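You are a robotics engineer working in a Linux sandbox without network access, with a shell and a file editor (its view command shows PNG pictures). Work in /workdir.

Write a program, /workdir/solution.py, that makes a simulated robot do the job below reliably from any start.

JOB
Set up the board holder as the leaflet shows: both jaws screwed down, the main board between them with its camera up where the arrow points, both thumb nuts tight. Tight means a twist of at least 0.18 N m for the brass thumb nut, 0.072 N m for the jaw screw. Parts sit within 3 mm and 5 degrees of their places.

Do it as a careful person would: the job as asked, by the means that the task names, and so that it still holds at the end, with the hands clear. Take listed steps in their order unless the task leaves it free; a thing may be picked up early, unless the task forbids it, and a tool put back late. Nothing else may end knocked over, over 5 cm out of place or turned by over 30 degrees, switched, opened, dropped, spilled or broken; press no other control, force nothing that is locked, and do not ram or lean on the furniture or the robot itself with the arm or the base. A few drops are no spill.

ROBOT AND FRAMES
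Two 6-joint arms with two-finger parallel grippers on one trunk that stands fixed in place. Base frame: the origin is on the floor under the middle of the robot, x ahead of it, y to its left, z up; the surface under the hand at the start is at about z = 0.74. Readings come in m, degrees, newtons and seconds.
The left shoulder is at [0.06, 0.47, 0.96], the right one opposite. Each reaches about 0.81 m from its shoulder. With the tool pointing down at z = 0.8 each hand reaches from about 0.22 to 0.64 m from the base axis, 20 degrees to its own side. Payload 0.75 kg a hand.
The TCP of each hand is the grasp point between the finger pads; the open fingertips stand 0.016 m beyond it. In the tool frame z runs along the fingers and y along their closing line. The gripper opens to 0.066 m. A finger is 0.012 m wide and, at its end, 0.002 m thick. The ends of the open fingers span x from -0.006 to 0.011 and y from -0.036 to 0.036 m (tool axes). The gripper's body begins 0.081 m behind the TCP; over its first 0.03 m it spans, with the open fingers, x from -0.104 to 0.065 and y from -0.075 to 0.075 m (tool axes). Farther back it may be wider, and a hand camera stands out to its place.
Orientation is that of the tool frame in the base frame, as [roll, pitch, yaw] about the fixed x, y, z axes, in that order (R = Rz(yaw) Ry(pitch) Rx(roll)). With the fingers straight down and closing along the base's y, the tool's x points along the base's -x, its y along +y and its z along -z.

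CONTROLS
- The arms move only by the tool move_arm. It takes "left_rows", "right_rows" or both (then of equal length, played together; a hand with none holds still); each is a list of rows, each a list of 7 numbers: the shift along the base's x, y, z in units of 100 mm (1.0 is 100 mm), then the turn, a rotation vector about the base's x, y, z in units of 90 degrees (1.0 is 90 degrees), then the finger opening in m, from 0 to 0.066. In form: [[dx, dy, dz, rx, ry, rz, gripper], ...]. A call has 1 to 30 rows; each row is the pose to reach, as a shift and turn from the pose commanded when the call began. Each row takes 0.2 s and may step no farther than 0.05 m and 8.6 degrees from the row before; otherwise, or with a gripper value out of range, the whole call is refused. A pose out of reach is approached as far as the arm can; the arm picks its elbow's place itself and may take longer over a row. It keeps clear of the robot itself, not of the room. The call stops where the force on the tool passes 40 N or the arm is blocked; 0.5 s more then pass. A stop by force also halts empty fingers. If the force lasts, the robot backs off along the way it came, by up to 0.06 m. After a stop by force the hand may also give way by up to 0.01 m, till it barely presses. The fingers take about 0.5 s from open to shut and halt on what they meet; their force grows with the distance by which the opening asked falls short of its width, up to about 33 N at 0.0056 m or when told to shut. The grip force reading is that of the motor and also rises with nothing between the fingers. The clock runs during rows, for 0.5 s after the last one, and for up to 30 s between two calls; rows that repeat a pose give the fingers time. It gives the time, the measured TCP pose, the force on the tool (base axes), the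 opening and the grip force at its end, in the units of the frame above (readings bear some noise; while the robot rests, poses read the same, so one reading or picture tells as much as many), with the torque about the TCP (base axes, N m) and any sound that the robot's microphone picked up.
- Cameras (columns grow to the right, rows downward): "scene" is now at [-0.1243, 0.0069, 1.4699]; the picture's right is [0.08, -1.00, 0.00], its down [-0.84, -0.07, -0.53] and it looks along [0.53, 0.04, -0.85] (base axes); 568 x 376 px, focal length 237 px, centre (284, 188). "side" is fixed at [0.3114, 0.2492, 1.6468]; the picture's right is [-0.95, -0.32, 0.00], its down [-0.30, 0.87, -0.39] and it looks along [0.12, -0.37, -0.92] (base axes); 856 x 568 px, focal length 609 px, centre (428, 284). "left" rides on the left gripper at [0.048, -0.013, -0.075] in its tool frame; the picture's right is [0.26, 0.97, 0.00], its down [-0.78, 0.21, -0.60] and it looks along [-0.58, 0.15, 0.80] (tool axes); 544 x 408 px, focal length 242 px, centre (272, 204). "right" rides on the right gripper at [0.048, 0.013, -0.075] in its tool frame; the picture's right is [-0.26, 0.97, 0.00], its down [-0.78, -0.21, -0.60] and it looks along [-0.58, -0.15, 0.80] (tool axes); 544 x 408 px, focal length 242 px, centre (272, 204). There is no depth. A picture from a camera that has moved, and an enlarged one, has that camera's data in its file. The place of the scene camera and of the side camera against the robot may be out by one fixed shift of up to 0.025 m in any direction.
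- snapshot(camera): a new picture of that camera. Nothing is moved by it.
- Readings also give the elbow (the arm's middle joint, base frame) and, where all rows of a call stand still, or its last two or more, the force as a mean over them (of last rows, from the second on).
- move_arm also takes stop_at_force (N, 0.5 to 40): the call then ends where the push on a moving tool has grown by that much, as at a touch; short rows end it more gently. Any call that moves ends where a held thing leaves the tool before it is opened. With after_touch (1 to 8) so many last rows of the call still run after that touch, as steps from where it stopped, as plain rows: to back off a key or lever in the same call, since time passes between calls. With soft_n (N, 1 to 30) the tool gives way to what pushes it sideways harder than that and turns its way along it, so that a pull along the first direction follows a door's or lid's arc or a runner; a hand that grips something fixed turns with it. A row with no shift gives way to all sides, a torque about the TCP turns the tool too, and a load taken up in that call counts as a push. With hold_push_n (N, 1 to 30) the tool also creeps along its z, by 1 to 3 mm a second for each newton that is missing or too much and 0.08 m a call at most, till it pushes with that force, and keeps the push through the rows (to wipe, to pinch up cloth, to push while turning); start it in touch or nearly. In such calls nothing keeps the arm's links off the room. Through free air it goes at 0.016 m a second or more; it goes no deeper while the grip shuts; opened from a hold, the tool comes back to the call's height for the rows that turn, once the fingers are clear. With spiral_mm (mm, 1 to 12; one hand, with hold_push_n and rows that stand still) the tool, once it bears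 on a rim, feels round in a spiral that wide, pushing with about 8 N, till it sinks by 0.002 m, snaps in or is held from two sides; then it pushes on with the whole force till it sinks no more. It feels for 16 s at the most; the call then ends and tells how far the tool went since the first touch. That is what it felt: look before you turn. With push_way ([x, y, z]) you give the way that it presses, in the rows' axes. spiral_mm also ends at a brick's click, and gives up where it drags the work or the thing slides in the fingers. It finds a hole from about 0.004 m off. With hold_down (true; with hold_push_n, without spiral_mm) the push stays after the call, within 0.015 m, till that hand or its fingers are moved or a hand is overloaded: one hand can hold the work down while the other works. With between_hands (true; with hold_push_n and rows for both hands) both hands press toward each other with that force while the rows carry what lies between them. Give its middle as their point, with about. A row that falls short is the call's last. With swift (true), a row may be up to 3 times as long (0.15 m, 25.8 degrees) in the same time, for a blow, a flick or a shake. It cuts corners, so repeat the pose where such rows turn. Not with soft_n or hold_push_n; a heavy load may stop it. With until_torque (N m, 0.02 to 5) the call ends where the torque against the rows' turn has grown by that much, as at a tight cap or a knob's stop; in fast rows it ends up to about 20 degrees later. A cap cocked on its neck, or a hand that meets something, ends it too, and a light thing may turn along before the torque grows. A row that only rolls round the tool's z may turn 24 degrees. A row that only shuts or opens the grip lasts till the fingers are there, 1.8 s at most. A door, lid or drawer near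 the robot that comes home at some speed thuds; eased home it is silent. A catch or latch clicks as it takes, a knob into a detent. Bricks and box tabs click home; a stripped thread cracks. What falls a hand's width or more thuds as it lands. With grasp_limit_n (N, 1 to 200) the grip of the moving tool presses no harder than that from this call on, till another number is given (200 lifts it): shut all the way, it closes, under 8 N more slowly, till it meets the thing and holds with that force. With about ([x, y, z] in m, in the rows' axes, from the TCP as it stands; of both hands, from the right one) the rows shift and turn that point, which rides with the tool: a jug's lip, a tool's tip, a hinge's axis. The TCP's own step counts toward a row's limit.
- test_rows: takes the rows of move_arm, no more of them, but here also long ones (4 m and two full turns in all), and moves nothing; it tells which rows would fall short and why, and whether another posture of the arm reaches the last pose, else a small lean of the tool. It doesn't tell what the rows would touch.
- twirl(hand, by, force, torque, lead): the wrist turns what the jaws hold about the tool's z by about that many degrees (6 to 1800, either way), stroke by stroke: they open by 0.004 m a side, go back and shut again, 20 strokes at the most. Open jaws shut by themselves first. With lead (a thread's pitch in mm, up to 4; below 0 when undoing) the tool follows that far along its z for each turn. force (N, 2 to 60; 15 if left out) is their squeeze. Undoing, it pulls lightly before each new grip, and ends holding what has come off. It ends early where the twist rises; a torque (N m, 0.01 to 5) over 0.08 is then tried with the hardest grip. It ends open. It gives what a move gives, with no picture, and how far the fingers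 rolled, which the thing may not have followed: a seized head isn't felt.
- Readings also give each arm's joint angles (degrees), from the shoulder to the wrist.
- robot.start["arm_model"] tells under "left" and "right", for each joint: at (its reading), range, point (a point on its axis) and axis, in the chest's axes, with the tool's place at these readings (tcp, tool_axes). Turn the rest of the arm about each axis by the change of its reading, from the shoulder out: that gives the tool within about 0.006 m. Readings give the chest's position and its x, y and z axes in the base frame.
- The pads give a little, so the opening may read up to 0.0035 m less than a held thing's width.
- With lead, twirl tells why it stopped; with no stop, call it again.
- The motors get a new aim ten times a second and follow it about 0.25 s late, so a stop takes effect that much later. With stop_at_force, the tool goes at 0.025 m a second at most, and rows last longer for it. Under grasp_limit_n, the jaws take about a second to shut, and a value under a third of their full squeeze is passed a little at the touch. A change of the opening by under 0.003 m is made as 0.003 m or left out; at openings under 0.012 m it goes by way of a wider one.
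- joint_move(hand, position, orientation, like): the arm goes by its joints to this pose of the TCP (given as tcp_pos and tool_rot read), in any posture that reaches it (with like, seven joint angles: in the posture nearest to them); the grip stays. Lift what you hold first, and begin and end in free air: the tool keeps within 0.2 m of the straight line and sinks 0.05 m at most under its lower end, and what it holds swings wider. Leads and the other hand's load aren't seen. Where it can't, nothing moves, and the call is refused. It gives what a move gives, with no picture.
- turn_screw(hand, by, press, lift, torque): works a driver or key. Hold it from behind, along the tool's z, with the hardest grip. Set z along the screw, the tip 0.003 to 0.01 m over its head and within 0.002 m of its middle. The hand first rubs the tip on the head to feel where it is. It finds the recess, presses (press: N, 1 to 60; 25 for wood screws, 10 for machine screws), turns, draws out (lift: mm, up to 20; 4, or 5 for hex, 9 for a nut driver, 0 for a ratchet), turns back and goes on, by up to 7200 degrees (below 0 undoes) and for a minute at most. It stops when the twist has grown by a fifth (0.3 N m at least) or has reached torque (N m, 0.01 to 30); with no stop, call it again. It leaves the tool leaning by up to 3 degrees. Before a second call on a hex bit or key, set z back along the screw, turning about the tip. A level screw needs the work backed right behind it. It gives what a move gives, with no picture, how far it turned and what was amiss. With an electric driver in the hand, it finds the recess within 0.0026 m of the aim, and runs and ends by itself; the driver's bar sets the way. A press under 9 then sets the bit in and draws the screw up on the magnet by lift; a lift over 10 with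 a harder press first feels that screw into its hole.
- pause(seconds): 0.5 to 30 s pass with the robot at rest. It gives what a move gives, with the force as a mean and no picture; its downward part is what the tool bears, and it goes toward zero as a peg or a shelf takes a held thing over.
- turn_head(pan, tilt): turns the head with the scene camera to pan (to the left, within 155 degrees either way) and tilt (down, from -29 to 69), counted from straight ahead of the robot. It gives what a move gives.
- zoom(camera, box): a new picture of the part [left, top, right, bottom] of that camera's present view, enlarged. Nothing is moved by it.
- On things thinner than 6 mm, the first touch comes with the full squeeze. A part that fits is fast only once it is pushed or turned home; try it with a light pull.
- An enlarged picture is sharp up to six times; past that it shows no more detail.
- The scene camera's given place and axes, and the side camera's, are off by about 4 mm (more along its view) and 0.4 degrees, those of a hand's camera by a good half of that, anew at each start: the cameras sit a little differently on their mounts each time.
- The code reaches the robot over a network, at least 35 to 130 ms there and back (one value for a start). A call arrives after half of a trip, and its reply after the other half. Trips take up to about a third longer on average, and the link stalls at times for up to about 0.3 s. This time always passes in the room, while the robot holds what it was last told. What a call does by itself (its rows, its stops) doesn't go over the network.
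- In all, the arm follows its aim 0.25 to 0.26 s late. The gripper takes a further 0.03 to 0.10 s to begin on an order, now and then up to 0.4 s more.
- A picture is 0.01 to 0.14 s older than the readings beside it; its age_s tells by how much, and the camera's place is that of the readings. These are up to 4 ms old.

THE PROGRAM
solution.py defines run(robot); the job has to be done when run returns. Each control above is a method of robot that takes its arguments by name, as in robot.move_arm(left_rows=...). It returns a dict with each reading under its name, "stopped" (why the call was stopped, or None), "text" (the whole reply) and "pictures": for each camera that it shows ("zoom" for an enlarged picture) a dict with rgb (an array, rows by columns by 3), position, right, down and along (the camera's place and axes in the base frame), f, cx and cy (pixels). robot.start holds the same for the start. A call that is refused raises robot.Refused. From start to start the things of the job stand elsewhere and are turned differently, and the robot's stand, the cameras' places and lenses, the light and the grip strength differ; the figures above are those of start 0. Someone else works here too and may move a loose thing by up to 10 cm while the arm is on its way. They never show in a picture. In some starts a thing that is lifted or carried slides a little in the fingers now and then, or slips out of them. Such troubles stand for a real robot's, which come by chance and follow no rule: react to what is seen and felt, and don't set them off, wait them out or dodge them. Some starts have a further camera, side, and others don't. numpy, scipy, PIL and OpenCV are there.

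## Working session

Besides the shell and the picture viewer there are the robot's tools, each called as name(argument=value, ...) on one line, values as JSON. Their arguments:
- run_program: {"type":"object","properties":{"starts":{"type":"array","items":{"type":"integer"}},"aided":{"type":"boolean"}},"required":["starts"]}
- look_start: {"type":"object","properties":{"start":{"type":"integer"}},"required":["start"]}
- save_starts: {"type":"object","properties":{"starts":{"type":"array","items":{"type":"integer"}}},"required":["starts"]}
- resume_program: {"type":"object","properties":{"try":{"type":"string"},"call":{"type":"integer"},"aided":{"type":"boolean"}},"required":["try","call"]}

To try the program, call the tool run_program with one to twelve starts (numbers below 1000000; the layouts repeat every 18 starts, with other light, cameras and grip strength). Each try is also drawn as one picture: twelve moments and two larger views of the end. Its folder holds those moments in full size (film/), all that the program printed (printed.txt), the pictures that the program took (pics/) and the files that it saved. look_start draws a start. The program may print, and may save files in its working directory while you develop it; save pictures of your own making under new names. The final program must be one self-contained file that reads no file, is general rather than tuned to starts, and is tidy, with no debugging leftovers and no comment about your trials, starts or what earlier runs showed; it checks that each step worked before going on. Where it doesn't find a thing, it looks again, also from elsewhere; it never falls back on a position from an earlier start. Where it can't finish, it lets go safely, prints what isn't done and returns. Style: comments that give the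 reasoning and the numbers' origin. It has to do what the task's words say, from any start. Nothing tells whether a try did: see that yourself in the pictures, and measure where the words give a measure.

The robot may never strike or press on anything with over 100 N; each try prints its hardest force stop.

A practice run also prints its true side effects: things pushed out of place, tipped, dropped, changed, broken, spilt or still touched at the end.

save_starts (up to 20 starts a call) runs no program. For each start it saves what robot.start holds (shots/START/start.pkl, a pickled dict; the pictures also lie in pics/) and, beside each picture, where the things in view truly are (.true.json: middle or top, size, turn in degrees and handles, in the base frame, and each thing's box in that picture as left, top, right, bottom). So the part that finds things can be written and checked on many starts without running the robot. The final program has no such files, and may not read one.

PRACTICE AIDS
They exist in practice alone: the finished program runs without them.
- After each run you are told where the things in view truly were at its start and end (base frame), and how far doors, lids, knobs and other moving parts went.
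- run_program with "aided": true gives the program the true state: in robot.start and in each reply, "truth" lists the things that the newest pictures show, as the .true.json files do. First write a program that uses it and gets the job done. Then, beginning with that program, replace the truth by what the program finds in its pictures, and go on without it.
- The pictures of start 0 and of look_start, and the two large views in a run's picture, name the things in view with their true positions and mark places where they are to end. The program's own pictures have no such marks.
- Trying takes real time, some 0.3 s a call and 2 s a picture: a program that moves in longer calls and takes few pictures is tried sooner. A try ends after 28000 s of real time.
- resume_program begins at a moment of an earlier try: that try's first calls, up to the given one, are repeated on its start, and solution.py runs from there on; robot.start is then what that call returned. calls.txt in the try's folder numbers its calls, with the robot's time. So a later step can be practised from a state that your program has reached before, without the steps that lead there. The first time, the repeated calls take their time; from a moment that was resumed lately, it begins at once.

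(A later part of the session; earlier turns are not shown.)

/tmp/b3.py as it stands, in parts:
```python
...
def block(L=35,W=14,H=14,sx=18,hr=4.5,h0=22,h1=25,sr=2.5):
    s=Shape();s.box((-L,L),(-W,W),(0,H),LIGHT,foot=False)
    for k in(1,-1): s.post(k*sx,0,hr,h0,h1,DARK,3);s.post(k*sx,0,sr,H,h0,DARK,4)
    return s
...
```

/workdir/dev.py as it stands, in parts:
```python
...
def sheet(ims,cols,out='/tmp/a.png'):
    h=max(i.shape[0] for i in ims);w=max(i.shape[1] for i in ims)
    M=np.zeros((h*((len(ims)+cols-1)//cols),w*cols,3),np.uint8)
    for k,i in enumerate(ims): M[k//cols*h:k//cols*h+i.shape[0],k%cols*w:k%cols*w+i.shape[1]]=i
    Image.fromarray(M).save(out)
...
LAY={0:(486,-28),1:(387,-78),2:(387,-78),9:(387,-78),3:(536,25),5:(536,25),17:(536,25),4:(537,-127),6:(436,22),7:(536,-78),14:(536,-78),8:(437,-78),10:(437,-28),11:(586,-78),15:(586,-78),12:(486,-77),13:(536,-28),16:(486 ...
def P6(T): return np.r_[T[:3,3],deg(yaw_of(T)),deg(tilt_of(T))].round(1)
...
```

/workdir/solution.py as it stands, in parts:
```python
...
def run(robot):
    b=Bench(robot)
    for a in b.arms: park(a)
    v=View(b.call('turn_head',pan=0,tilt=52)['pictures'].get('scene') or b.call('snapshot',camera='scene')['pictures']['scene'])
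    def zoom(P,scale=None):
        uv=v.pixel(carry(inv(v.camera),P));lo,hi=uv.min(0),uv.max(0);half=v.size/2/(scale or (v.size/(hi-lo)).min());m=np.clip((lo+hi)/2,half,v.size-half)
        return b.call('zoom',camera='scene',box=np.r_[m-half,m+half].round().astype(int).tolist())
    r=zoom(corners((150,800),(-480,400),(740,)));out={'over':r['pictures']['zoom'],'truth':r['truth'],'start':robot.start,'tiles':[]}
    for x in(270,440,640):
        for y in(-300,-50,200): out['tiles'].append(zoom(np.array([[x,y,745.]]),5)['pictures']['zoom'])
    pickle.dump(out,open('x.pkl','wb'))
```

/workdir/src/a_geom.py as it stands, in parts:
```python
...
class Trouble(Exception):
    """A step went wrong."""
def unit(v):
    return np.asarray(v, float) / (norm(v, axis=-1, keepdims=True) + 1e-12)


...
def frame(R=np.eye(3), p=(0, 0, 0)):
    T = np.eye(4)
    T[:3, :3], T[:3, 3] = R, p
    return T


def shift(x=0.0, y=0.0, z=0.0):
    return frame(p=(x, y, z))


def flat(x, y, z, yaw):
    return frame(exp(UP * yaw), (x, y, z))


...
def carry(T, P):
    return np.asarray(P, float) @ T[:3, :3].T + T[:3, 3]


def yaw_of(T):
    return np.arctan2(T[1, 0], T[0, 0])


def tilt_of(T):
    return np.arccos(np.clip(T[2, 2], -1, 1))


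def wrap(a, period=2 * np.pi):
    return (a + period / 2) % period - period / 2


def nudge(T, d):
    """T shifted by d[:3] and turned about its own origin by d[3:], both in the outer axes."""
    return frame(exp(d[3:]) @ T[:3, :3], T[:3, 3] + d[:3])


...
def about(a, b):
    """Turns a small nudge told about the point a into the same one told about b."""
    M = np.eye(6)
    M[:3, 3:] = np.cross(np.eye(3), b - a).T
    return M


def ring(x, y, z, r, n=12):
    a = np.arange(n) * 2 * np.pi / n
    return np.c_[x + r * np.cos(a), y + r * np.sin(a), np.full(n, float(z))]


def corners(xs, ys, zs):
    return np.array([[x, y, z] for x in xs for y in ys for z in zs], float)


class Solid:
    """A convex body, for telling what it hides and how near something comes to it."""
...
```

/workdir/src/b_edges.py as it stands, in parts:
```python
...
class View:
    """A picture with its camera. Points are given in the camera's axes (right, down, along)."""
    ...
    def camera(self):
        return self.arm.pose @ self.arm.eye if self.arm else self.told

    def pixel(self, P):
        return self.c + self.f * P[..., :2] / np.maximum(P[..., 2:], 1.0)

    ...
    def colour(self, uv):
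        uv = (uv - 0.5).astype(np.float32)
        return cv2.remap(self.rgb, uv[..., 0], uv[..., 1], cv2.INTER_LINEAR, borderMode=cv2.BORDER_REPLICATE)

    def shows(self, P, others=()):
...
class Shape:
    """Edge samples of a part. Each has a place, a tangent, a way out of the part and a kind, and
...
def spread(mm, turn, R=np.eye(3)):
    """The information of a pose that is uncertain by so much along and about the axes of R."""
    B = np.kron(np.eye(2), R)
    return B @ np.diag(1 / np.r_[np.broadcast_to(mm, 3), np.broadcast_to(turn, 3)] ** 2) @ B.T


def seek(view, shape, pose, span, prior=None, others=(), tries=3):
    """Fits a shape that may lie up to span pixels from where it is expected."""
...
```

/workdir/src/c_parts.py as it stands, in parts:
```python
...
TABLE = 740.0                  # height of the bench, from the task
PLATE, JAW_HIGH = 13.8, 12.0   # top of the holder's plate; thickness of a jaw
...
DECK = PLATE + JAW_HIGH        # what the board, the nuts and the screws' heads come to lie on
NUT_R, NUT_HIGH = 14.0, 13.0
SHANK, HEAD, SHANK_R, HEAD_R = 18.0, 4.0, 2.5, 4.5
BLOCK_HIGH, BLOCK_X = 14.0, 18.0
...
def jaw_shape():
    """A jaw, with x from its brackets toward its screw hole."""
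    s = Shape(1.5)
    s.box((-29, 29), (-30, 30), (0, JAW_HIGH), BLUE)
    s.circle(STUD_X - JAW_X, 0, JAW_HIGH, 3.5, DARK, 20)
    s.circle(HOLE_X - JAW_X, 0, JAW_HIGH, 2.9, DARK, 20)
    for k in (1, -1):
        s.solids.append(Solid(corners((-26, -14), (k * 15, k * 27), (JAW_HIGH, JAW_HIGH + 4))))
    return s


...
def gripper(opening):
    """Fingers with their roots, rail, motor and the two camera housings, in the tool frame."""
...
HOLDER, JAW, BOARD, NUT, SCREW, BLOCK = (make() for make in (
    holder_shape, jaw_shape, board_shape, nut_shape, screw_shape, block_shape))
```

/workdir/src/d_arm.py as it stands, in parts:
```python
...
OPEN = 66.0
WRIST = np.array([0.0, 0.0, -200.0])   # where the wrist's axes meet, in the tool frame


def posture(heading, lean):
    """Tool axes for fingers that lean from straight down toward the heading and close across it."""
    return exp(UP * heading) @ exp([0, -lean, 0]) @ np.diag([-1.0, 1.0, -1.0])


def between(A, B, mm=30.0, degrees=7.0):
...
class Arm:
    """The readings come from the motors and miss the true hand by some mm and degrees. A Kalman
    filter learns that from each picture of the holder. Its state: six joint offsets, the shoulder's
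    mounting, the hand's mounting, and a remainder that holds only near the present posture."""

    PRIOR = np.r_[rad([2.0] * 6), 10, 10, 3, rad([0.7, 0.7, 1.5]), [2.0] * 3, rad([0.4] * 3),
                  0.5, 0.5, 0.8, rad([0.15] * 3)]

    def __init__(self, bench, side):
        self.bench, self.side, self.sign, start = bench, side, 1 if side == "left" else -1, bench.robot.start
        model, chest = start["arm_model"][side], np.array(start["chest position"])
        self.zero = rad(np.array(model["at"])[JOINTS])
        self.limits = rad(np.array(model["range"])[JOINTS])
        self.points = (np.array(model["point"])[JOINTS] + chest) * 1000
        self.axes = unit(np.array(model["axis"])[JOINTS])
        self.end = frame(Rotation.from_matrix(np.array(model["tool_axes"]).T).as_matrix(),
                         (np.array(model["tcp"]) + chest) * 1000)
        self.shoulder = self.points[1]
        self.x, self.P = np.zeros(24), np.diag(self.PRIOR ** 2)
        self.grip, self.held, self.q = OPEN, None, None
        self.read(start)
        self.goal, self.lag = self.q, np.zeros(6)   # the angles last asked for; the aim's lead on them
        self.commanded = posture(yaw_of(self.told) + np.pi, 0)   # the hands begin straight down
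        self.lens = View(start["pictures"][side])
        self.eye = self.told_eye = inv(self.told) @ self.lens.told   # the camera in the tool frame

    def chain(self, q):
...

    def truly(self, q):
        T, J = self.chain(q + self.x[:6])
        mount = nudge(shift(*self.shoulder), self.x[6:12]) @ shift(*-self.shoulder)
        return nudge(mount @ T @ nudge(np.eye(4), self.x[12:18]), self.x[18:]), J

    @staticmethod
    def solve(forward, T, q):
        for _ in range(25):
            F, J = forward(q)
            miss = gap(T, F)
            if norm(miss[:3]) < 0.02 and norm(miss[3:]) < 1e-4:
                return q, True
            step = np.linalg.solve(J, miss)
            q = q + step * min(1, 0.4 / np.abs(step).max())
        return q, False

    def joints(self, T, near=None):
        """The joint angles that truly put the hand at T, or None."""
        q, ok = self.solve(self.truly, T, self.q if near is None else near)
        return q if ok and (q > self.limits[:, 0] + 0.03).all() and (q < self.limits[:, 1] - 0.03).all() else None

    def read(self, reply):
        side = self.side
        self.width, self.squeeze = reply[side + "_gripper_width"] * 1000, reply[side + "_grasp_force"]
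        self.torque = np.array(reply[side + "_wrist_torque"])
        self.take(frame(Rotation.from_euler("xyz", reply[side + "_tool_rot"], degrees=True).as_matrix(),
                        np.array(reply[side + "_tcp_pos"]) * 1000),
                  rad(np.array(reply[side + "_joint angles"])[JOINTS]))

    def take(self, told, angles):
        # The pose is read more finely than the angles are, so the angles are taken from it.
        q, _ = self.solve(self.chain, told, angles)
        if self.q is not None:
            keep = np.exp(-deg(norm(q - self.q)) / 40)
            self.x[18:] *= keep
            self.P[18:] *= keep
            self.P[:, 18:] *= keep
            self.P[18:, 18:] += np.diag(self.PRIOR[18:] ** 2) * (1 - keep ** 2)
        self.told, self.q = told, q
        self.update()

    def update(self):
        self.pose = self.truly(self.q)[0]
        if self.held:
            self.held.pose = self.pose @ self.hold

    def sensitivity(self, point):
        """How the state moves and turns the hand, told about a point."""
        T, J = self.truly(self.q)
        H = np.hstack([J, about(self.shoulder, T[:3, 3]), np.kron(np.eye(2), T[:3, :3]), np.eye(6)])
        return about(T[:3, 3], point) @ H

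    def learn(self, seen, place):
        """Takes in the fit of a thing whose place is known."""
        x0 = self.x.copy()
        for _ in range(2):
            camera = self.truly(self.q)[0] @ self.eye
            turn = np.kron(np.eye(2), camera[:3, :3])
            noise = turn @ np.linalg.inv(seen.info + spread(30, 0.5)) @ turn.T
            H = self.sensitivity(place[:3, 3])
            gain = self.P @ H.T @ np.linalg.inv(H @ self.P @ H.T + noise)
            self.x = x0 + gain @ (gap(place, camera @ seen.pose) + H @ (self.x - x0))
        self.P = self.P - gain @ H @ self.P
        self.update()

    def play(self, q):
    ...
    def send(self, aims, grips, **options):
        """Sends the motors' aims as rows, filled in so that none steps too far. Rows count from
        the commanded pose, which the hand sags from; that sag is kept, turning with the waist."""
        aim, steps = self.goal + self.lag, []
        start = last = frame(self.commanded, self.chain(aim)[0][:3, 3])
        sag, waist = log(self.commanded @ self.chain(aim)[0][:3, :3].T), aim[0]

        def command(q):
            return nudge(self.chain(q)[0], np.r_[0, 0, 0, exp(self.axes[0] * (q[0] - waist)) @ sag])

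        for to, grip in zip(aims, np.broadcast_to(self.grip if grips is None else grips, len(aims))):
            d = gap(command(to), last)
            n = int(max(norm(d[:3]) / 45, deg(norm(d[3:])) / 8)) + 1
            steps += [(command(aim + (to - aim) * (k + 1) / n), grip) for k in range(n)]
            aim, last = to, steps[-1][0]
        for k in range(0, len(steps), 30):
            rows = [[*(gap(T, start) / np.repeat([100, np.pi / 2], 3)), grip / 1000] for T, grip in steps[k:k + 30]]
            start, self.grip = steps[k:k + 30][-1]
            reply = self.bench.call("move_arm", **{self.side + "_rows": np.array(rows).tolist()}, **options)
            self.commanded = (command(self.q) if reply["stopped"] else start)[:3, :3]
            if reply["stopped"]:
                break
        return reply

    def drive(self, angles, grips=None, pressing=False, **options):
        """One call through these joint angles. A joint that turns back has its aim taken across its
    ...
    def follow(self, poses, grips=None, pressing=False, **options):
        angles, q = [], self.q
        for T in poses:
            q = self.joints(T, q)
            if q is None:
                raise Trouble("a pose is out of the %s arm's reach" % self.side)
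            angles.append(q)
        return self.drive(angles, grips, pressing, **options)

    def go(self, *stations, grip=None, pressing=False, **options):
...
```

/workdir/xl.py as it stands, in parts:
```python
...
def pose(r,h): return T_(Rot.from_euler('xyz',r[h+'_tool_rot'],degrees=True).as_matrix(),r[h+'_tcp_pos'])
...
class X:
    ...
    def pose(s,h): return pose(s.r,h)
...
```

View /tmp/a.png

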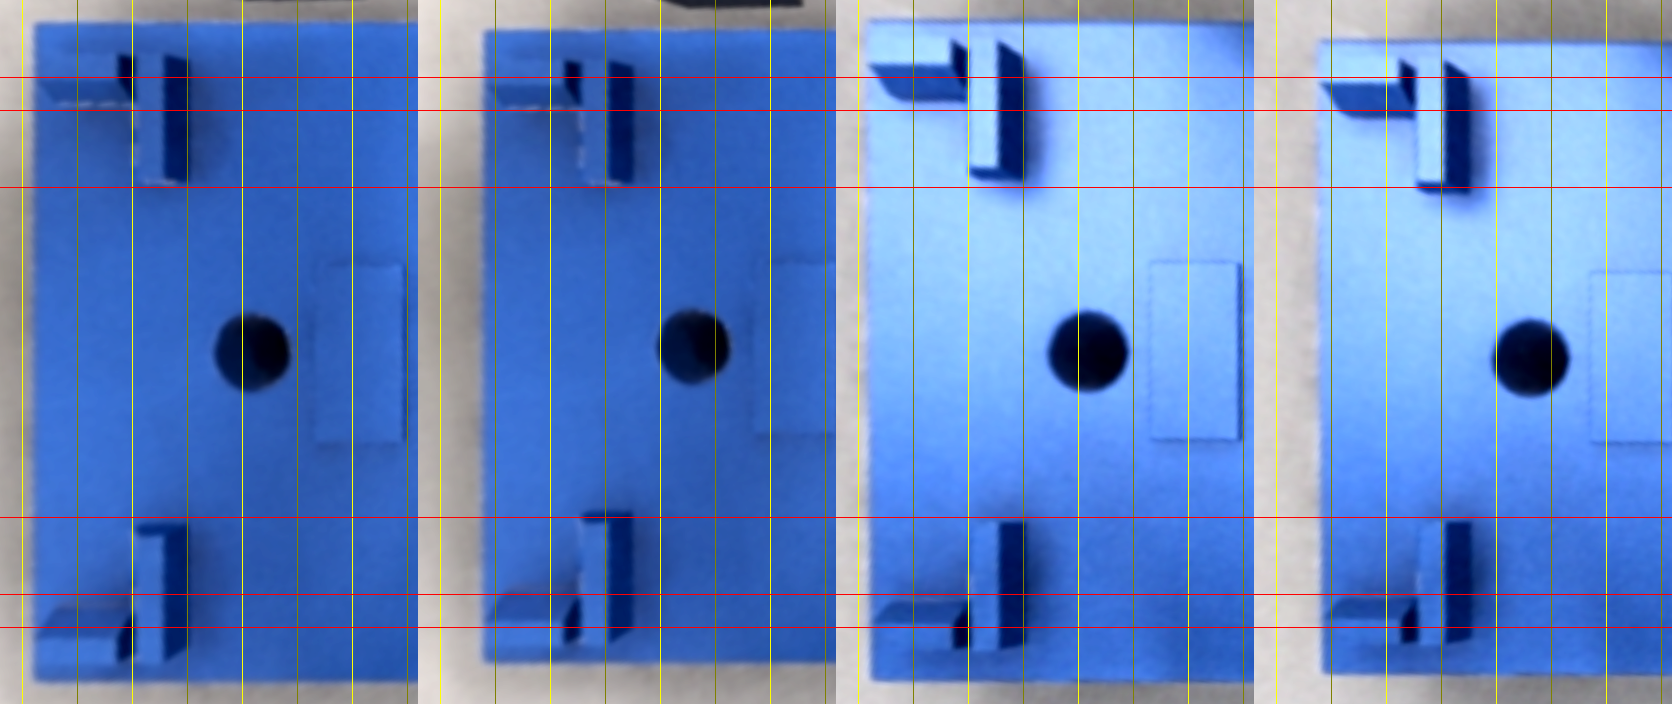

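```bash
cd /workdir; python - <<'E'
s=open('src/d_arm.py').read()
a=s.index("    def truly(self");b=s.index("    def read(self")
s=s[:a]+'''    def truly(self, q):
        T, J = self.chain(q + self.x[:6])
        return nudge(self.mount @ T @ self.hand, self.x[18:]), J

    def outline(self, T):
        """The joint angles for T in closed form, elbow up and wrist bent down; None if too far."""
        T = inv(self.mount) @ nudge(T, -self.x[18:]) @ inv(self.hand)
        x, y, z = carry(T, WRIST) - self.shoulder
        cosine = (x * x + y * y + z * z - self.upper ** 2 - self.fore ** 2) / (2 * self.upper * self.fore)
        if abs(cosine) > np.cos(rad(STRAIGHTEST)):
            return None
        waist, bend = np.arctan2(y, x), np.arccos(cosine)
        rise = np.arctan2(np.hypot(x, y), z) - np.arctan2(self.fore * np.sin(bend), self.upper + self.fore * cosine)
        M = (exp(UP * waist) @ exp([0, rise + bend, 0])).T @ T[:3, :3]
        way = self.axes[0, 2]
        return np.array([way * waist, rise - self.crank, bend + self.crank, way * np.arctan2(M[1, 2], M[0, 2]),
                         np.arccos(np.clip(M[2, 2], -1, 1)), way * np.arctan2(M[2, 1], -M[2, 0])]) - self.x[:6]

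    def strain(self, q):
        """What a posture costs: nothing well inside the arm's range, endless beyond it."""
        if q is None:
            return np.inf
        spare = deg(np.minimum(q - self.limits[:, 0], self.limits[:, 1] - q))
        bend, forearm, pitch = deg([q[2] + self.x[2] - self.crank, q[3], q[4]])
        if spare[1] < 1.5 or spare[3:].min() < 6 or pitch < 18 or abs(forearm) > 115:
            return np.inf
        return (short(spare[1], 7, 4) + short(spare[3:].min(), 20, 12) + short(bend, 36, 14)
                + short(pitch, 40, 16) + 0.5 * (forearm / 90) ** 2)

    @staticmethod
    def solve(forward, T, q):
        for _ in range(12):
            F, J = forward(q)
            miss = gap(T, F)
            if norm(miss[:3]) < 0.02 and norm(miss[3:]) < 1e-4:
                break
            step = np.linalg.lstsq(J, miss, rcond=1e-6)[0]
            q = q + step * min(1, 0.2 / np.abs(step).max())
        return q

    def joints(self, T):
        """The joint angles that truly put the hand at T."""
        q = self.outline(T)
        if q is None or (q < self.limits[:, 0] - 0.02).any() or (q > self.limits[:, 1] + 0.02).any():
            raise Trouble("a pose is out of the %s arm's reach" % self.side)
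        return self.solve(self.truly, T, q)

'''+s[b:]
s=s.replace("q, _ = self.solve(self.chain, told, angles)","q = self.solve(self.chain, told, angles)")
s=s.replace('''        self.shoulder = self.points[1]
''','''        self.shoulder = self.points[1]
        self.upper, self.fore = norm(self.points[2] - self.shoulder), norm(carry(self.end, WRIST) - self.points[2])
        self.crank = np.arccos(unit(self.points[2] - self.shoulder)[2]) - self.zero[1]   # of the upper arm
''')
s=s.replace('''    def update(self):
        self.pose''','''    def update(self):
        self.mount = nudge(shift(*self.shoulder), self.x[6:12]) @ shift(*-self.shoulder)
        self.hand = nudge(np.eye(4), self.x[12:18])
        self.pose''')
s=s.replace('''            camera = self.truly(self.q)[0] @ self.eye
''','''            camera = self.pose @ self.eye
''').replace('''(self.x - x0))
        self.P = self.P - gain @ H @ self.P
        self.update()
''','''(self.x - x0))
            self.update()
        self.P = self.P - gain @ H @ self.P
''')
s=s.replace('''        angles, q = [], self.q
        for T in poses:
            q = self.joints(T, q)
            if q is None:
                raise Trouble("a pose is out of the %s arm's reach" % self.side)
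            angles.append(q)
        return self.drive(angles, grips, pressing, **options)
''','''        return self.drive([self.joints(T) for T in poses], grips, pressing, **options)
''')
s=s.replace('''WRIST = np.array([0.0, 0.0, -200.0])   # where the wrist's axes meet, in the tool frame
''','''WRIST = np.array([0.0, 0.0, -200.0])   # where the wrist's axes meet, in the tool frame
STRAIGHTEST = 12.0                     # degrees of bend that the elbow always keeps


def short(value, enough, scale):
    """A cost that grows with the square of what a value lacks."""
    return (max(0.0, enough - value) / scale) ** 2
''')
s=s.replace("rad([2.0] * 6), 10, 10, 3,","rad([2.0] * 6), 15, 15, 3,")
s=s.replace('''            self.commanded = (command(self.q) if reply["stopped"] else start)[:3, :3]
''','''            self.commanded = (self.told if reply["stopped"] else start)[:3, :3]
''')
open('src/d_arm.py','w').write(s)
s=open('src/c_parts.py').read()
s=s.replace('''        s.solids.append(Solid(corners((-26, -14), (k * 15, k * 27), (JAW_HIGH, JAW_HIGH + 4))))''','''        s.solids.append(Solid(corners((-26.5, -15), (k * 15.5, k * 27), (JAW_HIGH, JAW_HIGH + BRACKET))))''')
s=s.replace("NUT_R, NUT_HIGH","BRACKET = 4.0                  # height of the jaws' brackets\nNUT_R, NUT_HIGH")
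open('src/c_parts.py','w').write(s)
E
cat > src/e_bench.py <<'E'
# ----------------------------------------------------------------------------------------------
# The bench: what lies where, and looking at it
# ----------------------------------------------------------------------------------------------

AGREE = 0.68   # share of a shape's edges that must show; a right fit has 0.75 to 1, a wrong one 0.5


class Thing:
    def __init__(self, shape, pose):
        self.shape, self.pose = shape, pose

    @property
    def middle(self):
        return carry(self.pose, self.shape.solids[0].middle)


def reaches(view, mm, distance):
    """Shrinking searches, in pixels, that begin with so many mm at this distance."""
    first = max(4.0, mm * view.f / distance)
    return np.geomspace(first, 2, int(np.log2(first)) + 2).round()


def zoom_box(lens, P, size):
    """The box of a picture that holds so many mm round P (camera axes); None for all of it."""
    scale = np.clip(lens.size[1] / lens.f * P[2] / size, 1, 6)
    half = lens.size / scale / 2
    middle = np.clip(lens.pixel(P), half, lens.size - half)
    return np.r_[middle - half, middle + half].round().astype(int).tolist() if scale > 1.15 else None


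class Bench:
    def __init__(self, robot):
        self.robot, self.holder = robot, None
        self.fitted, self.loose, self.clutter = [], [], []   # on the holder; to be fetched; in the way
        self.arms = [Arm(self, side) for side in ("left", "right")]
        self.head, self.head_shift = None, np.eye(4)

    @property
    def things(self):
        return [self.holder] * bool(self.holder) + self.fitted + self.loose + self.clutter

    def call(self, control, **arguments):
        reply = getattr(self.robot, control)(**arguments)
        for arm in self.arms if "left_tcp_pos" in reply else ():
            arm.read(reply)
        return reply

    def shoot(self, camera, box):
        if box is None:
            return View(self.call("snapshot", camera=camera)["pictures"][camera])
        return View(self.call("zoom", camera=camera, box=box)["pictures"]["zoom"])

    def picture(self, arm, point=None, size=0.0):
        """What a hand's camera sees (or without arm, the head's), enlarged round the point."""
        if arm is None:
            P = carry(inv(self.head_shift @ self.head.told), point)
            view = self.shoot("scene", zoom_box(self.head, P, size))
            view.told = self.head_shift @ view.told
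            return view
        view = self.shoot(arm.side, None if point is None else
                          zoom_box(arm.lens, carry(inv(arm.pose @ arm.eye), point), size))
        arm.take(view.told @ inv(arm.told_eye), arm.q)   # it may have crept since its last move
        view.arm = arm
        view.blockers = [(solid, inv(arm.eye), 0.8) for solid in gripper(round(arm.width))[:4]]
        return view

    def hiders(self, view, but):
        back = inv(view.camera)
        return [(solid, back @ thing.pose, 1.2) for thing in [self.holder, *self.fitted, *self.loose]
                if thing and thing is not but for solid in thing.shape.solids]

    def register(self, view, span=0):
        """Fits the holder in a hand's picture and teaches the arm by it. Tells whether it fitted."""
        arm, place = view.arm, self.holder.pose
        guess, hiders = inv(view.camera) @ place, self.hiders(view, self.holder)
        H = np.kron(np.eye(2), view.camera[:3, :3].T) @ arm.sensitivity(place[:3, 3])
        prior = guess, np.linalg.inv(4 * H @ arm.P @ H.T)
        if span:
            seen = seek(view, HOLDER, guess, span, prior, hiders)
        else:
            seen = fit(view, HOLDER, guess, reaches(view, 3.0, 110), prior, hiders)
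        good = seen.share > AGREE and seen.count > 50
        if good:
            arm.learn(seen, place)
        return good

    def match(self, view, thing, mm, turn, wide=0.0, axes=np.eye(3), pose=None):
        """Fits a thing that lies within about so many mm and radians, along and about these axes,
        of where it is thought to be; with wide, it is first sought that many mm around."""
        back = inv(view.camera)
        guess, hiders = back @ (thing.pose if pose is None else pose), self.hiders(view, thing)
        prior, distance = (guess, spread(mm, turn, back[:3, :3] @ axes)), max(guess[2, 3], 60)
        if wide:
            seen = seek(view, thing.shape, guess, min(120, wide * view.f / distance), prior, hiders)
        else:
            seen = fit(view, thing.shape, guess, reaches(view, 1.5 * np.max(mm), distance), prior, hiders)
        seen.place, seen.good = view.camera @ seen.pose, seen.share > AGREE and seen.count > 20
        return seen

    def recognise(self, view, thing, guesses, mm, turn):
        """The best fit from several guesses at a thing's pose."""
        return max((self.match(view, thing, mm, turn, pose=guess) for guess in guesses),
                   key=lambda seen: seen.share * seen.count)
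E
cat > src/f_survey.py <<'E'
# ----------------------------------------------------------------------------------------------
# The survey: coloured patches in a view from above, each checked by fitting its shape
# ----------------------------------------------------------------------------------------------

AREA = (150.0, 950.0), (-560.0, 480.0)   # the bench in front of the robot, in x and y
CELL = 2.0                               # mm a pixel of the chart
LEAFLET_LEAN, LEAFLET_HIGH = rad(25), 310.0
LYING = np.arctan((HEAD_R - SHANK_R) / SHANK)   # a lying screw rests on its head's rim and its tip


def disc(mm):
    return cv2.getStructuringElement(cv2.MORPH_ELLIPSE, (2 * round(mm / CELL) + 1,) * 2)


def prism(xy, high):
    s = Shape()
    hull = cv2.convexHull(np.asarray(xy, np.float32))
    hull = max(cv2.approxPolyDP(hull, 1.5, True), cv2.boxPoints(cv2.minAreaRect(hull))[:3], key=len).reshape(-1, 2)
    s.solids.append(Solid([[*p, z] for p in hull for z in (TABLE, TABLE + high)]))
    return Thing(s, np.eye(4))


def lying(x, y, toward):
    """The pose of a screw that lies with its middle at x, y and its head toward this bearing."""
    return flat(x, y, TABLE + 3.7, toward) @ frame(exp([0, np.pi / 2 - LYING, 0])) @ shift(z=-(SHANK + HEAD) / 2)


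class Chart:
    """A picture redrawn as from straight above, its colours counted against the mat's round about,
    so that neither the light nor the camera's colour cast matters."""

    def __init__(self, view):
        self.view, self.level = view, TABLE + 6
        grid = np.meshgrid(*(np.arange(*ends, CELL) for ends in AREA))
        P = carry(inv(view.camera), np.stack([*grid, 0 * grid[0] + self.level], -1))
        self.open = view.shows(P.reshape(-1, 3)).reshape(P.shape[:2])
        rgb = view.colour(view.pixel(P))
        rgb[~self.open] = np.median(rgb[self.open], 0)
        mat = cv2.medianBlur(rgb[::3, ::3].astype(np.uint8), 41)   # 250 mm, wider than the holder
        ratio = (rgb + 8) / (cv2.resize(cv2.blur(mat.astype(np.float32), (5, 5)), rgb.shape[1::-1]) + 8)
        r, g, b = np.moveaxis(ratio / ratio.sum(-1, keepdims=True), -1, 0)
        self.light, self.odd = ratio.mean(-1), norm(np.log(ratio), axis=-1) / np.sqrt(3)
        self.blue, self.green = b - r > 0.2, (2 * g - r - b > 0.13) & (g > b)
        self.gold, self.red = (r - b > 0.2) & (g - b > 0.1), (r - g > 0.2) & (g - b < 0.1)
        self.white = (self.light > 1.1) & (np.abs(r - b) < 0.1)
        self.dark = self.light < 0.65
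        self.plain = np.median(rgb[self.open], 0), rgb

    def patches(self, mask, least, most, close=0.0):
        """The x, y of the pixels of each patch with an area in this range, the largest first."""
        mask = cv2.morphologyEx((mask & self.open).astype(np.uint8), cv2.MORPH_CLOSE, disc(close))
        _, labels, stats, _ = cv2.connectedComponentsWithStats(mask)
        areas = stats[:, cv2.CC_STAT_AREA] * CELL ** 2
        return [np.argwhere(labels == k)[:, ::-1] * CELL + [AREA[0][0], AREA[1][0]]
                for k in np.argsort(-areas) if k and least < areas[k] < most]

    def raised(self, xy, z):
        """Where points of the chart truly are if they lie at the height z."""
        eye = self.view.camera[:3, 3]
        return eye[:2] + (xy - eye[:2]) * (eye[2] - z) / (eye[2] - self.level)

    def cover(self, thing, margin):
        """Takes what a known thing hides out of the search."""
        eye, mask = self.view.camera[:3, 3], np.zeros(self.open.shape, np.uint8)
        for solid in thing.shape.solids:
            P = carry(thing.pose, solid.points)
            xy = eye[:2] + (P[:, :2] - eye[:2]) * (eye[2] - self.level) / np.maximum(eye[2] - P[:, 2:], 30)
            cv2.fillConvexPoly(mask, cv2.convexHull(((xy - [AREA[0][0], AREA[1][0]]) / CELL).round().astype(np.int32)), 1)
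        self.open &= cv2.dilate(mask, disc(margin)) == 0

    def keep(self, middle):
        """Confines the search to the holder's mat, which ends 250 before it and 390 to each side."""
        x, y = np.meshgrid(*(np.arange(*ends, CELL) - m for ends, m in zip(AREA, middle)))
        self.open &= (x > -262) & (x < 260) & (np.abs(y) < 385)


def bearing(xy):
    """The direction of a patch's long axis."""
    along = np.linalg.eigh(np.cov(xy.T))[1][:, 1]
    return np.arctan2(along[1], along[0])


class Surveyor(Bench):
    leaflet = None

    def overview(self, pan, tilt):
        self.call("turn_head", pan=pan, tilt=tilt)
        self.head = self.shoot("scene", None)
        return Chart(self.picture(None, np.array([450, -40, TABLE]), 700))

    def find_holder(self, chart):
        """The holder is the dark plate with an orange arrow on it. Its fit also tells how far the
        head's camera is off in height; its place then defines the frame that all else goes by."""
        around = cv2.blur(chart.dark.astype(np.float32), (30, 30)) > 0.5
        for xy in chart.patches(chart.gold & around, 120, 700):
            x, y = chart.raised(xy.mean(0), TABLE + PLATE)
            holder, view = Thing(HOLDER, None), self.picture(None, np.array([x, y, TABLE]), 220)
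            guesses = [flat(x, y, TABLE, yaw) for yaw in rad(np.arange(0, 360, 10))]
            seen = self.recognise(view, holder, guesses, (10, 10, 15), (0.007, 0.007, 0.1))
            if seen.good:
                self.head_shift = shift(z=TABLE - seen.place[2, 3]) @ self.head_shift
                self.holder = Thing(HOLDER, flat(*seen.place[:2, 3], TABLE, yaw_of(seen.place)))
                return True
        return False

    def find_leaflet(self, chart):
        """The leaflet is the big white patch behind the holder; its near edge stands on the bench."""
        mat, rgb = chart.plain
        white = (rgb / mat).min(-1) > 1.08
        for xy in chart.patches(cv2.morphologyEx(white.astype(np.uint8), cv2.MORPH_OPEN, disc(2)) > 0, 2e4, 1e6, 6):
            hull = cv2.approxPolyDP(cv2.convexHull(xy.astype(np.float32)), 6, True)[:, 0]
            a, b = max(zip(hull, np.roll(hull, -1, 0)), key=lambda e: e[0][1] - e[1][1] - abs(e[0][0] - e[1][0]))
            a, b = chart.raised(np.array([a, b]), TABLE)
            if norm(a - b) > 150 and abs((a + b)[1] / 2 - self.holder.pose[1, 3]) < 250:
                s, half = Shape(), norm(a - b) / 2 + 5
                back, top = LEAFLET_HIGH * np.sin(LEAFLET_LEAN), LEAFLET_HIGH * np.cos(LEAFLET_LEAN)
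                s.solids.append(Solid([[x, y, z] for x, z in ((-3, 0), (back, top), (back + 40, 0)) for y in (-half, half)]))
                self.leaflet = Thing(s, flat(*(a + b) / 2, TABLE, np.arctan2(b[0] - a[0], a[1] - b[1])))
                return True
        return False

    def guesses(self, shape, chart, xy):
        """Poses to start a fit from, for a patch; and by how many mm and radians they may be off."""
        x, y = chart.raised(xy.mean(0), TABLE + shape.solids[0].points[:, 2].max() * 0.7)
        level = (0.01, 0.01, 0.15)
        if shape is JAW:
            return [flat(x, y, TABLE, yaw) for yaw in rad(np.arange(0, 360, 15))], (5, 5, 2), level
        if shape is BOARD:   # flat on the mat, on its 11 mm rest, or propped up against that
            return [flat(x, y, TABLE + z, bearing(xy) + yaw) @ frame(exp([rad(roll), 0, 0])) for yaw in (0, np.pi)
                    for z, roll in ((0, 0), (11, 0), (7, 17), (7, -17))], (6, 6, 4), (0.15, 0.15, 0.15)
        if shape is BLOCK:
            return [flat(x + dx, y, TABLE, bearing(xy) + yaw) for dx in (-5, 0, 5) for yaw in (-0.15, 0, 0.15)], (5, 5, 2), level
        return [flat(x + dx, y, TABLE, 0) for dx in (-4, 0, 4)], (5, 5, 2), level

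    def survey(self, chart):
        """Finds the loose parts anew, and what else lies about."""
        arm, self.loose, self.clutter = chart.view.arm, [], [self.leaflet]
        chart.keep(self.holder.pose[:2, 3])
        for thing in self.things:
            chart.cover(thing, 3)
        for shape, mask, least, most, count in ((JAW, chart.blue, 1200, 6000, 2), (NUT, chart.gold, 250, 1500, 2),
                                                (BOARD, chart.green, 1000, 7000, 1), (BLOCK, chart.white, 900, 4500, 1)):
            found = []
            wanted = count - sum(thing.shape is shape for thing in self.fitted)
            for xy in chart.patches(mask, least, most, 6)[:4] if wanted else ():
                guesses, mm, turn = self.guesses(shape, chart, xy)
                thing = Thing(shape, guesses[0])
                view = self.picture(arm, thing.middle, 150)
                seen = self.recognise(view, thing, guesses, mm, turn)
                thing.pose, thing.share = seen.place, seen.share
                if seen.share > 0.5 and (shape is not BLOCK or self.has_holes(view, thing)):
                    found.append(thing)
            for thing in sorted(found, key=lambda thing: -thing.share)[:wanted]:
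                self.loose.append(thing)
                chart.cover(thing, 4)
        for xy in [np.vstack(reds) for reds in [chart.patches(chart.red, 40, 2000)] if reds]:
            self.clutter.append(prism(chart.raised(xy, TABLE + 17), 34))   # the driver's handle
            chart.cover(self.clutter[-1], 3)
        self.specks = []
        for xy in chart.patches(chart.odd > 0.11, 30, 6000, 2):
            at = tuple(((xy - [AREA[0][0], AREA[1][0]]) / CELL).round().astype(int).T[::-1])
            if np.ptp(xy, axis=0).max() < 36:
                self.specks.append((np.sort(chart.odd[at])[-8:].mean(), xy.mean(0)))
            elif chart.white[at].mean() > 0.3:
                self.clutter.append(prism(xy, 11))

    @staticmethod
    def has_holes(view, block):
        """The block differs from the board's rest by its two holes, or the screws in them."""
        def darkest(x):
            P = np.vstack([ring(x, 0, BLOCK_HIGH + z, r) for r in (1, 2, 3) for z in (0, 4)])
            return view.colour(view.pixel(carry(inv(view.camera) @ block.pose, P))[None]).sum(-1).min()
        return max(darkest(-BLOCK_X), darkest(BLOCK_X)) < 0.75 * darkest(0)
E
cat > /tmp/sv.py <<'E'
exec(open('/workdir/dev.py').read())
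class Fake(Surveyor):
    def picture(self,arm,point=None,size=0):
        if size>500: v=View(self.d['over'])
        else:
            vs=[View(p) for p in self.d['tiles']];v=min(vs,key=lambda v:np.abs((v.pixel(carry(inv(self.head_shift@v.told),point))-v.size/2)/v.size).max())
        v.told=self.head_shift@v.told;return v
class Rb: pass
ims=[]
for f in sorted(glob.glob('runs/027_*/x.pkl')):
    d=pickle.load(open(f,'rb'));rb=Rb();rb.start=d['start'];b=Fake(rb);b.d=d;t0=time.time()
    ch=Chart(b.picture(None,None,700));ok=b.find_holder(ch);ch=Chart(b.picture(None,None,700));ok2=b.find_leaflet(ch);b.survey(ch)
    print(f[9:17],ok,ok2,P6(b.holder.pose)[[0,1,3]],b.head_shift[2,3].round(1),P6(b.leaflet.pose)[[0,1,3]],'%.1fs'%(time.time()-t0),[(round(s,2),xy.round().tolist()) for s,xy in sorted(b.specks,key=lambda s:-s[0])[:3]])
    tr=[t for t in d['truth']];off=b.holder.pose[:2,3]-LAY[int(f[14:16])%18];o=[]
    for t in b.loose:
        nm={JAW:'holder jaw',NUT:'nut',BOARD:'main board',BLOCK:'screw'}[t.shape];q=min([x for x in tr if nm in x['name']],key=lambda x:norm(np.array(x['centre'][:2])*1000-t.middle[:2]+off))
        e=t.middle-np.array(q['centre'])*1000-[*off,0];o.append('%s %.2f (%.0f %.0f %.0f)'%(nm[-3:],t.share,*e)+(' y%.0f t%.0f/%d'%(deg(wrap(yaw_of(t.pose)-rad(q['yaw']))),deg(tilt_of(t.pose)),q['tilt']) if t.shape in(JAW,BOARD) else ''))
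    print('   ',' | '.join(o))
    im=np.clip(ch.plain[1],0,255).astype(np.uint8).copy();im[~ch.open]//=2;im[(ch.odd>.11)&ch.open]=(255,0,255)
    for c in b.clutter: cv2.polylines(im,[cv2.convexHull(((carry(c.pose,c.shape.solids[0].points)[:,:2]-[150,-560])/2).astype(np.int32))],True,(255,255,0))
    ims.append(np.ascontiguousarray(im.transpose(1,0,2)[::-1,::-1])[60:])
sheet(ims[:9],3)
E
rm -f /tmp/a.png; python /tmp/sv.py
```

```text
start21/ True True [528.5  25.5 -90.3] -13.8 [661.4 -96.8  -3. ] 3.7s [(np.float64(0.3), [498.0, 141.0]), (np.float64(0.23), [553.0, 138.0]), (np.float64(0.22), [494.0, -88.0])]
    jaw 1.00 (3 1 -6) y-0 t0/0 | jaw 0.94 (7 3 -6) y-0 t0/0 | nut 0.93 (-0 3 1) | nut 0.91 (1 3 1) | ard 1.00 (1 3 -1) y0 t0/0 | rew 0.95 (4 -14 -7)
start22/ True True [ 540.3 -121.2  -90.5] -31.3 [726.1 -27.2 -11.3] 4.0s [(np.float64(0.33), [510.0, -7.0]), (np.float64(0.31), [511.0, 105.0]), (np.float64(0.29), [321.0, 256.0])]
    jaw 1.00 (2 -1 -5) y-1 t1/0 | jaw 0.99 (6 0 -4) y-1 t1/0 | nut 0.97 (-1 3 0) | nut 0.95 (-0 2 0) | rew 0.98 (5 -16 -9)
start24/ True True [434.4  19.1 -89.8] -18.0 [619.1  51.4 -10.9] 5.0s [(np.float64(0.27), [403.0, -95.0]), (np.float64(0.21), [406.0, 131.0]), (np.float64(0.19), [457.0, -93.0])]
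    jaw 1.00 (3 -1 -5) y0 t0/0 | jaw 0.99 (2 1 -5) y0 t0/0 | nut 0.96 (1 -1 1) | nut 0.92 (1 -1 0) | ard 0.98 (1 -0 -3) y0 t16/15 | rew 0.89 (2 -18 -8)
start25/ True True [540.9 -79.9 -90.2] -9.7 [756.2 -76.6  -4.1] 4.0s [(np.float64(0.3), [567.0, 33.0]), (np.float64(0.29), [506.0, 33.0]), (np.float64(0.24), [468.0, 92.0])]
    jaw 1.00 (5 -2 -5) y-0 t0/0 | jaw 1.00 (6 0 -8) y-0 t0/0 | nut 0.99 (1 -1 -0) | nut 0.96 (2 -1 0) | ard 0.99 (3 0 -3) y-1 t2/0 | rew 0.96 (4 -17 -9)
start29/ True True [590.2 -73.4 -90.1] -10.0 [696.7 -64.5   1.1] 4.1s [(np.float64(0.23), [557.0, 163.0]), (np.float64(0.22), [532.0, 17.0]), (np.float64(0.17), [460.0, -214.0])]
    jaw 1.00 (4 -2 -5) y0 t0/0 | jaw 0.99 (3 0 -5) y0 t0/0 | nut 1.00 (1 0 0) | nut 1.00 (-0 -1 1) | rew 0.92 (3 18 -8)
start32/ True True [523.  -78.1 -90.3] -20.9 [620.1 -92.8   0. ] 4.2s [(np.float64(0.29), [431.0, 41.0]), (np.float64(0.26), [492.0, 34.0]), (np.float64(0.22), [547.0, 34.0])]
    jaw 1.00 (5 -2 -7) y-0 t0/0 | jaw 1.00 (7 1 -8) y0 t0/0 | nut 0.94 (-1 1 1) | nut 0.90 (0 1 1) | ard 0.98 (3 -1 -5) y-0 t6/7 | rew 0.92 (4 -17 -9)
start35/ True True [546.   10.9 -90.1] -4.4 [710.7 -47.4  -8.3] 4.7s [(np.float64(0.3), [319.0, 174.0]), (np.float64(0.23), [512.0, 124.0]), (np.float64(0.21), [568.0, 124.0])]
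    jaw 0.91 (6 1 -6) y0 t0/0 | jaw 0.88 (6 4 -8) y-0 t0/0 | nut 0.90 (2 2 1) | nut 0.89 (1 2 1) | ard 0.97 (1 3 -1) y-0 t7/7 | rew 0.95 (2 -15 -9)
start46/ True True [438.2 -32.6 -90.3] -20.2 [564.7 -35.3   6.9] 4.5s [(np.float64(0.2), [299.0, 181.0]), (np.float64(0.19), [462.0, 79.0]), (np.float64(0.18), [410.0, 79.0])]
    jaw 1.00 (3 -0 -6) y-0 t0/0 | jaw 0.99 (8 1 -7) y-0 t1/0 | nut 0.95 (-0 -0 0) | nut 0.92 (0 -0 0) | ard 1.00 (3 -0 -4) y-0 t2/0 | rew 0.96 (4 -17 -8)
start48/ True True [485.5 -70.6 -89.7] -17.0 [ 694.7 -109.9   -6.1] 3.9s [(np.float64(0.3), [451.0, 42.0]), (np.float64(0.26), [296.0, 166.0]), (np.float64(0.25), [511.0, 42.0])]
    jaw 1.00 (5 2 -5) y0 t0/0 | jaw 0.98 (4 0 -5) y0 t0/0 | nut 0.96 (2 1 0) | nut 0.88 (1 1 0) | ard 0.96 (1 -1 -4) y-0 t21/20 | rew 0.94 (2 -17 -9)
start51/ True True [586.3 -80.4 -89.7] -15.5 [789.5 -55.5  11.7] 3.6s [(np.float64(0.21), [609.0, -194.0]), (np.float64(0.2), [609.0, 31.0]), (np.float64(0.17), [555.0, 31.0])]
    jaw 1.00 (7 -3 -6) y0 t0/0 | jaw 0.99 (3 1 -6) y0 t0/0 | nut 0.87 (3 -2 -1) | nut 0.85 (4 -2 -0) | ard 1.00 (2 -1 -1) y1 t0/0 | rew 0.91 (2 -18 -9)
```

View /tmp/a.png

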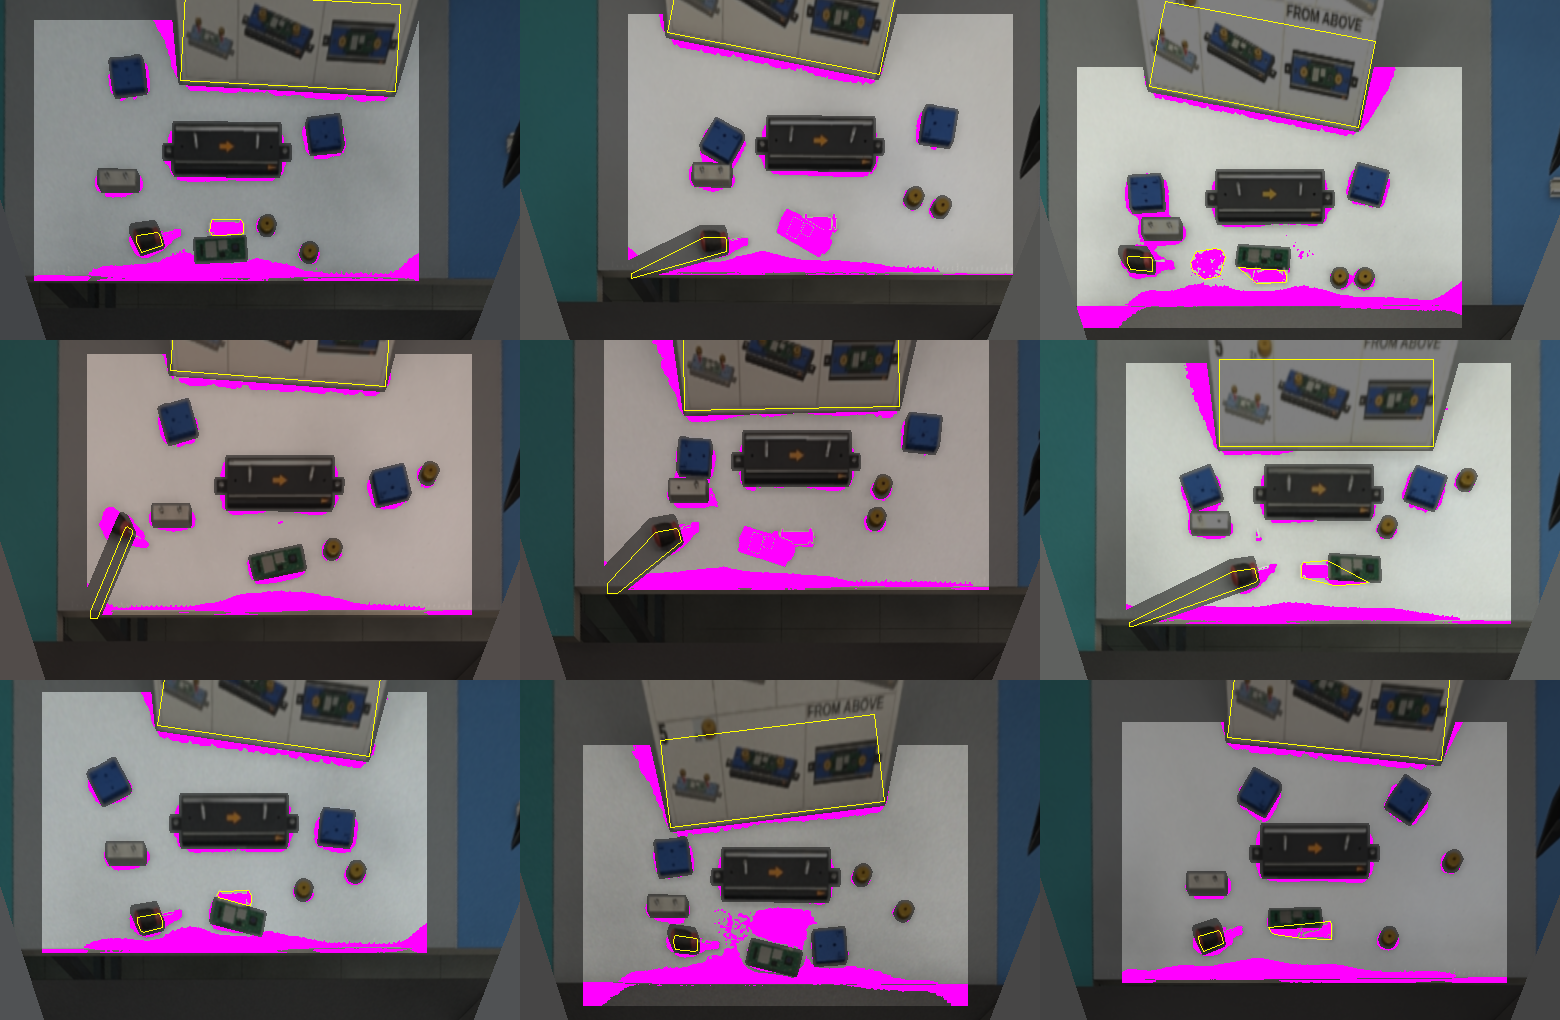

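```bash
cd /workdir; ls src; wc -l src/*
```

```text
a_geom.py
b_edges.py
c_parts.py
d_arm.py
e_bench.py
f_survey.py
  128 src/a_geom.py
  228 src/b_edges.py
  128 src/c_parts.py
  227 src/d_arm.py
  103 src/e_bench.py
  173 src/f_survey.py
  987 total
```

```bash
cd /workdir; rm -f /tmp/a.png; python - <<'E'
exec(open('/workdir/dev.py').read())
ims=[]
for s,ps in((29,[(504,86,743),(410,-15,748)]),(32,[(453,43,743),(374,51,750)]),(22,[(357,-95,750),(470,87,755)])):
    d=pickle.load(open(f'runs/027_start{s}/x.pkl','rb'));vs=[View(p) for p in d['tiles']]
    for p in ps:
        p=np.array(p,float);v=min(vs,key=lambda v:np.abs((v.pixel(carry(inv(v.told),p))-v.size/2)/v.size).max());u=v.pixel(carry(inv(v.told),p+(0,0,18))).astype(int)
        im=np.pad(d['tiles'][vs.index(v)]['rgb'],((100,100),(100,100),(0,0)))[u[1]+40:u[1]+160,u[0]+15:u[0]+185];ims.append(cv2.resize(im,None,fx=3,fy=3,interpolation=cv2.INTER_CUBIC))
sheet(ims,3)
E
```

```text
(no output)
```

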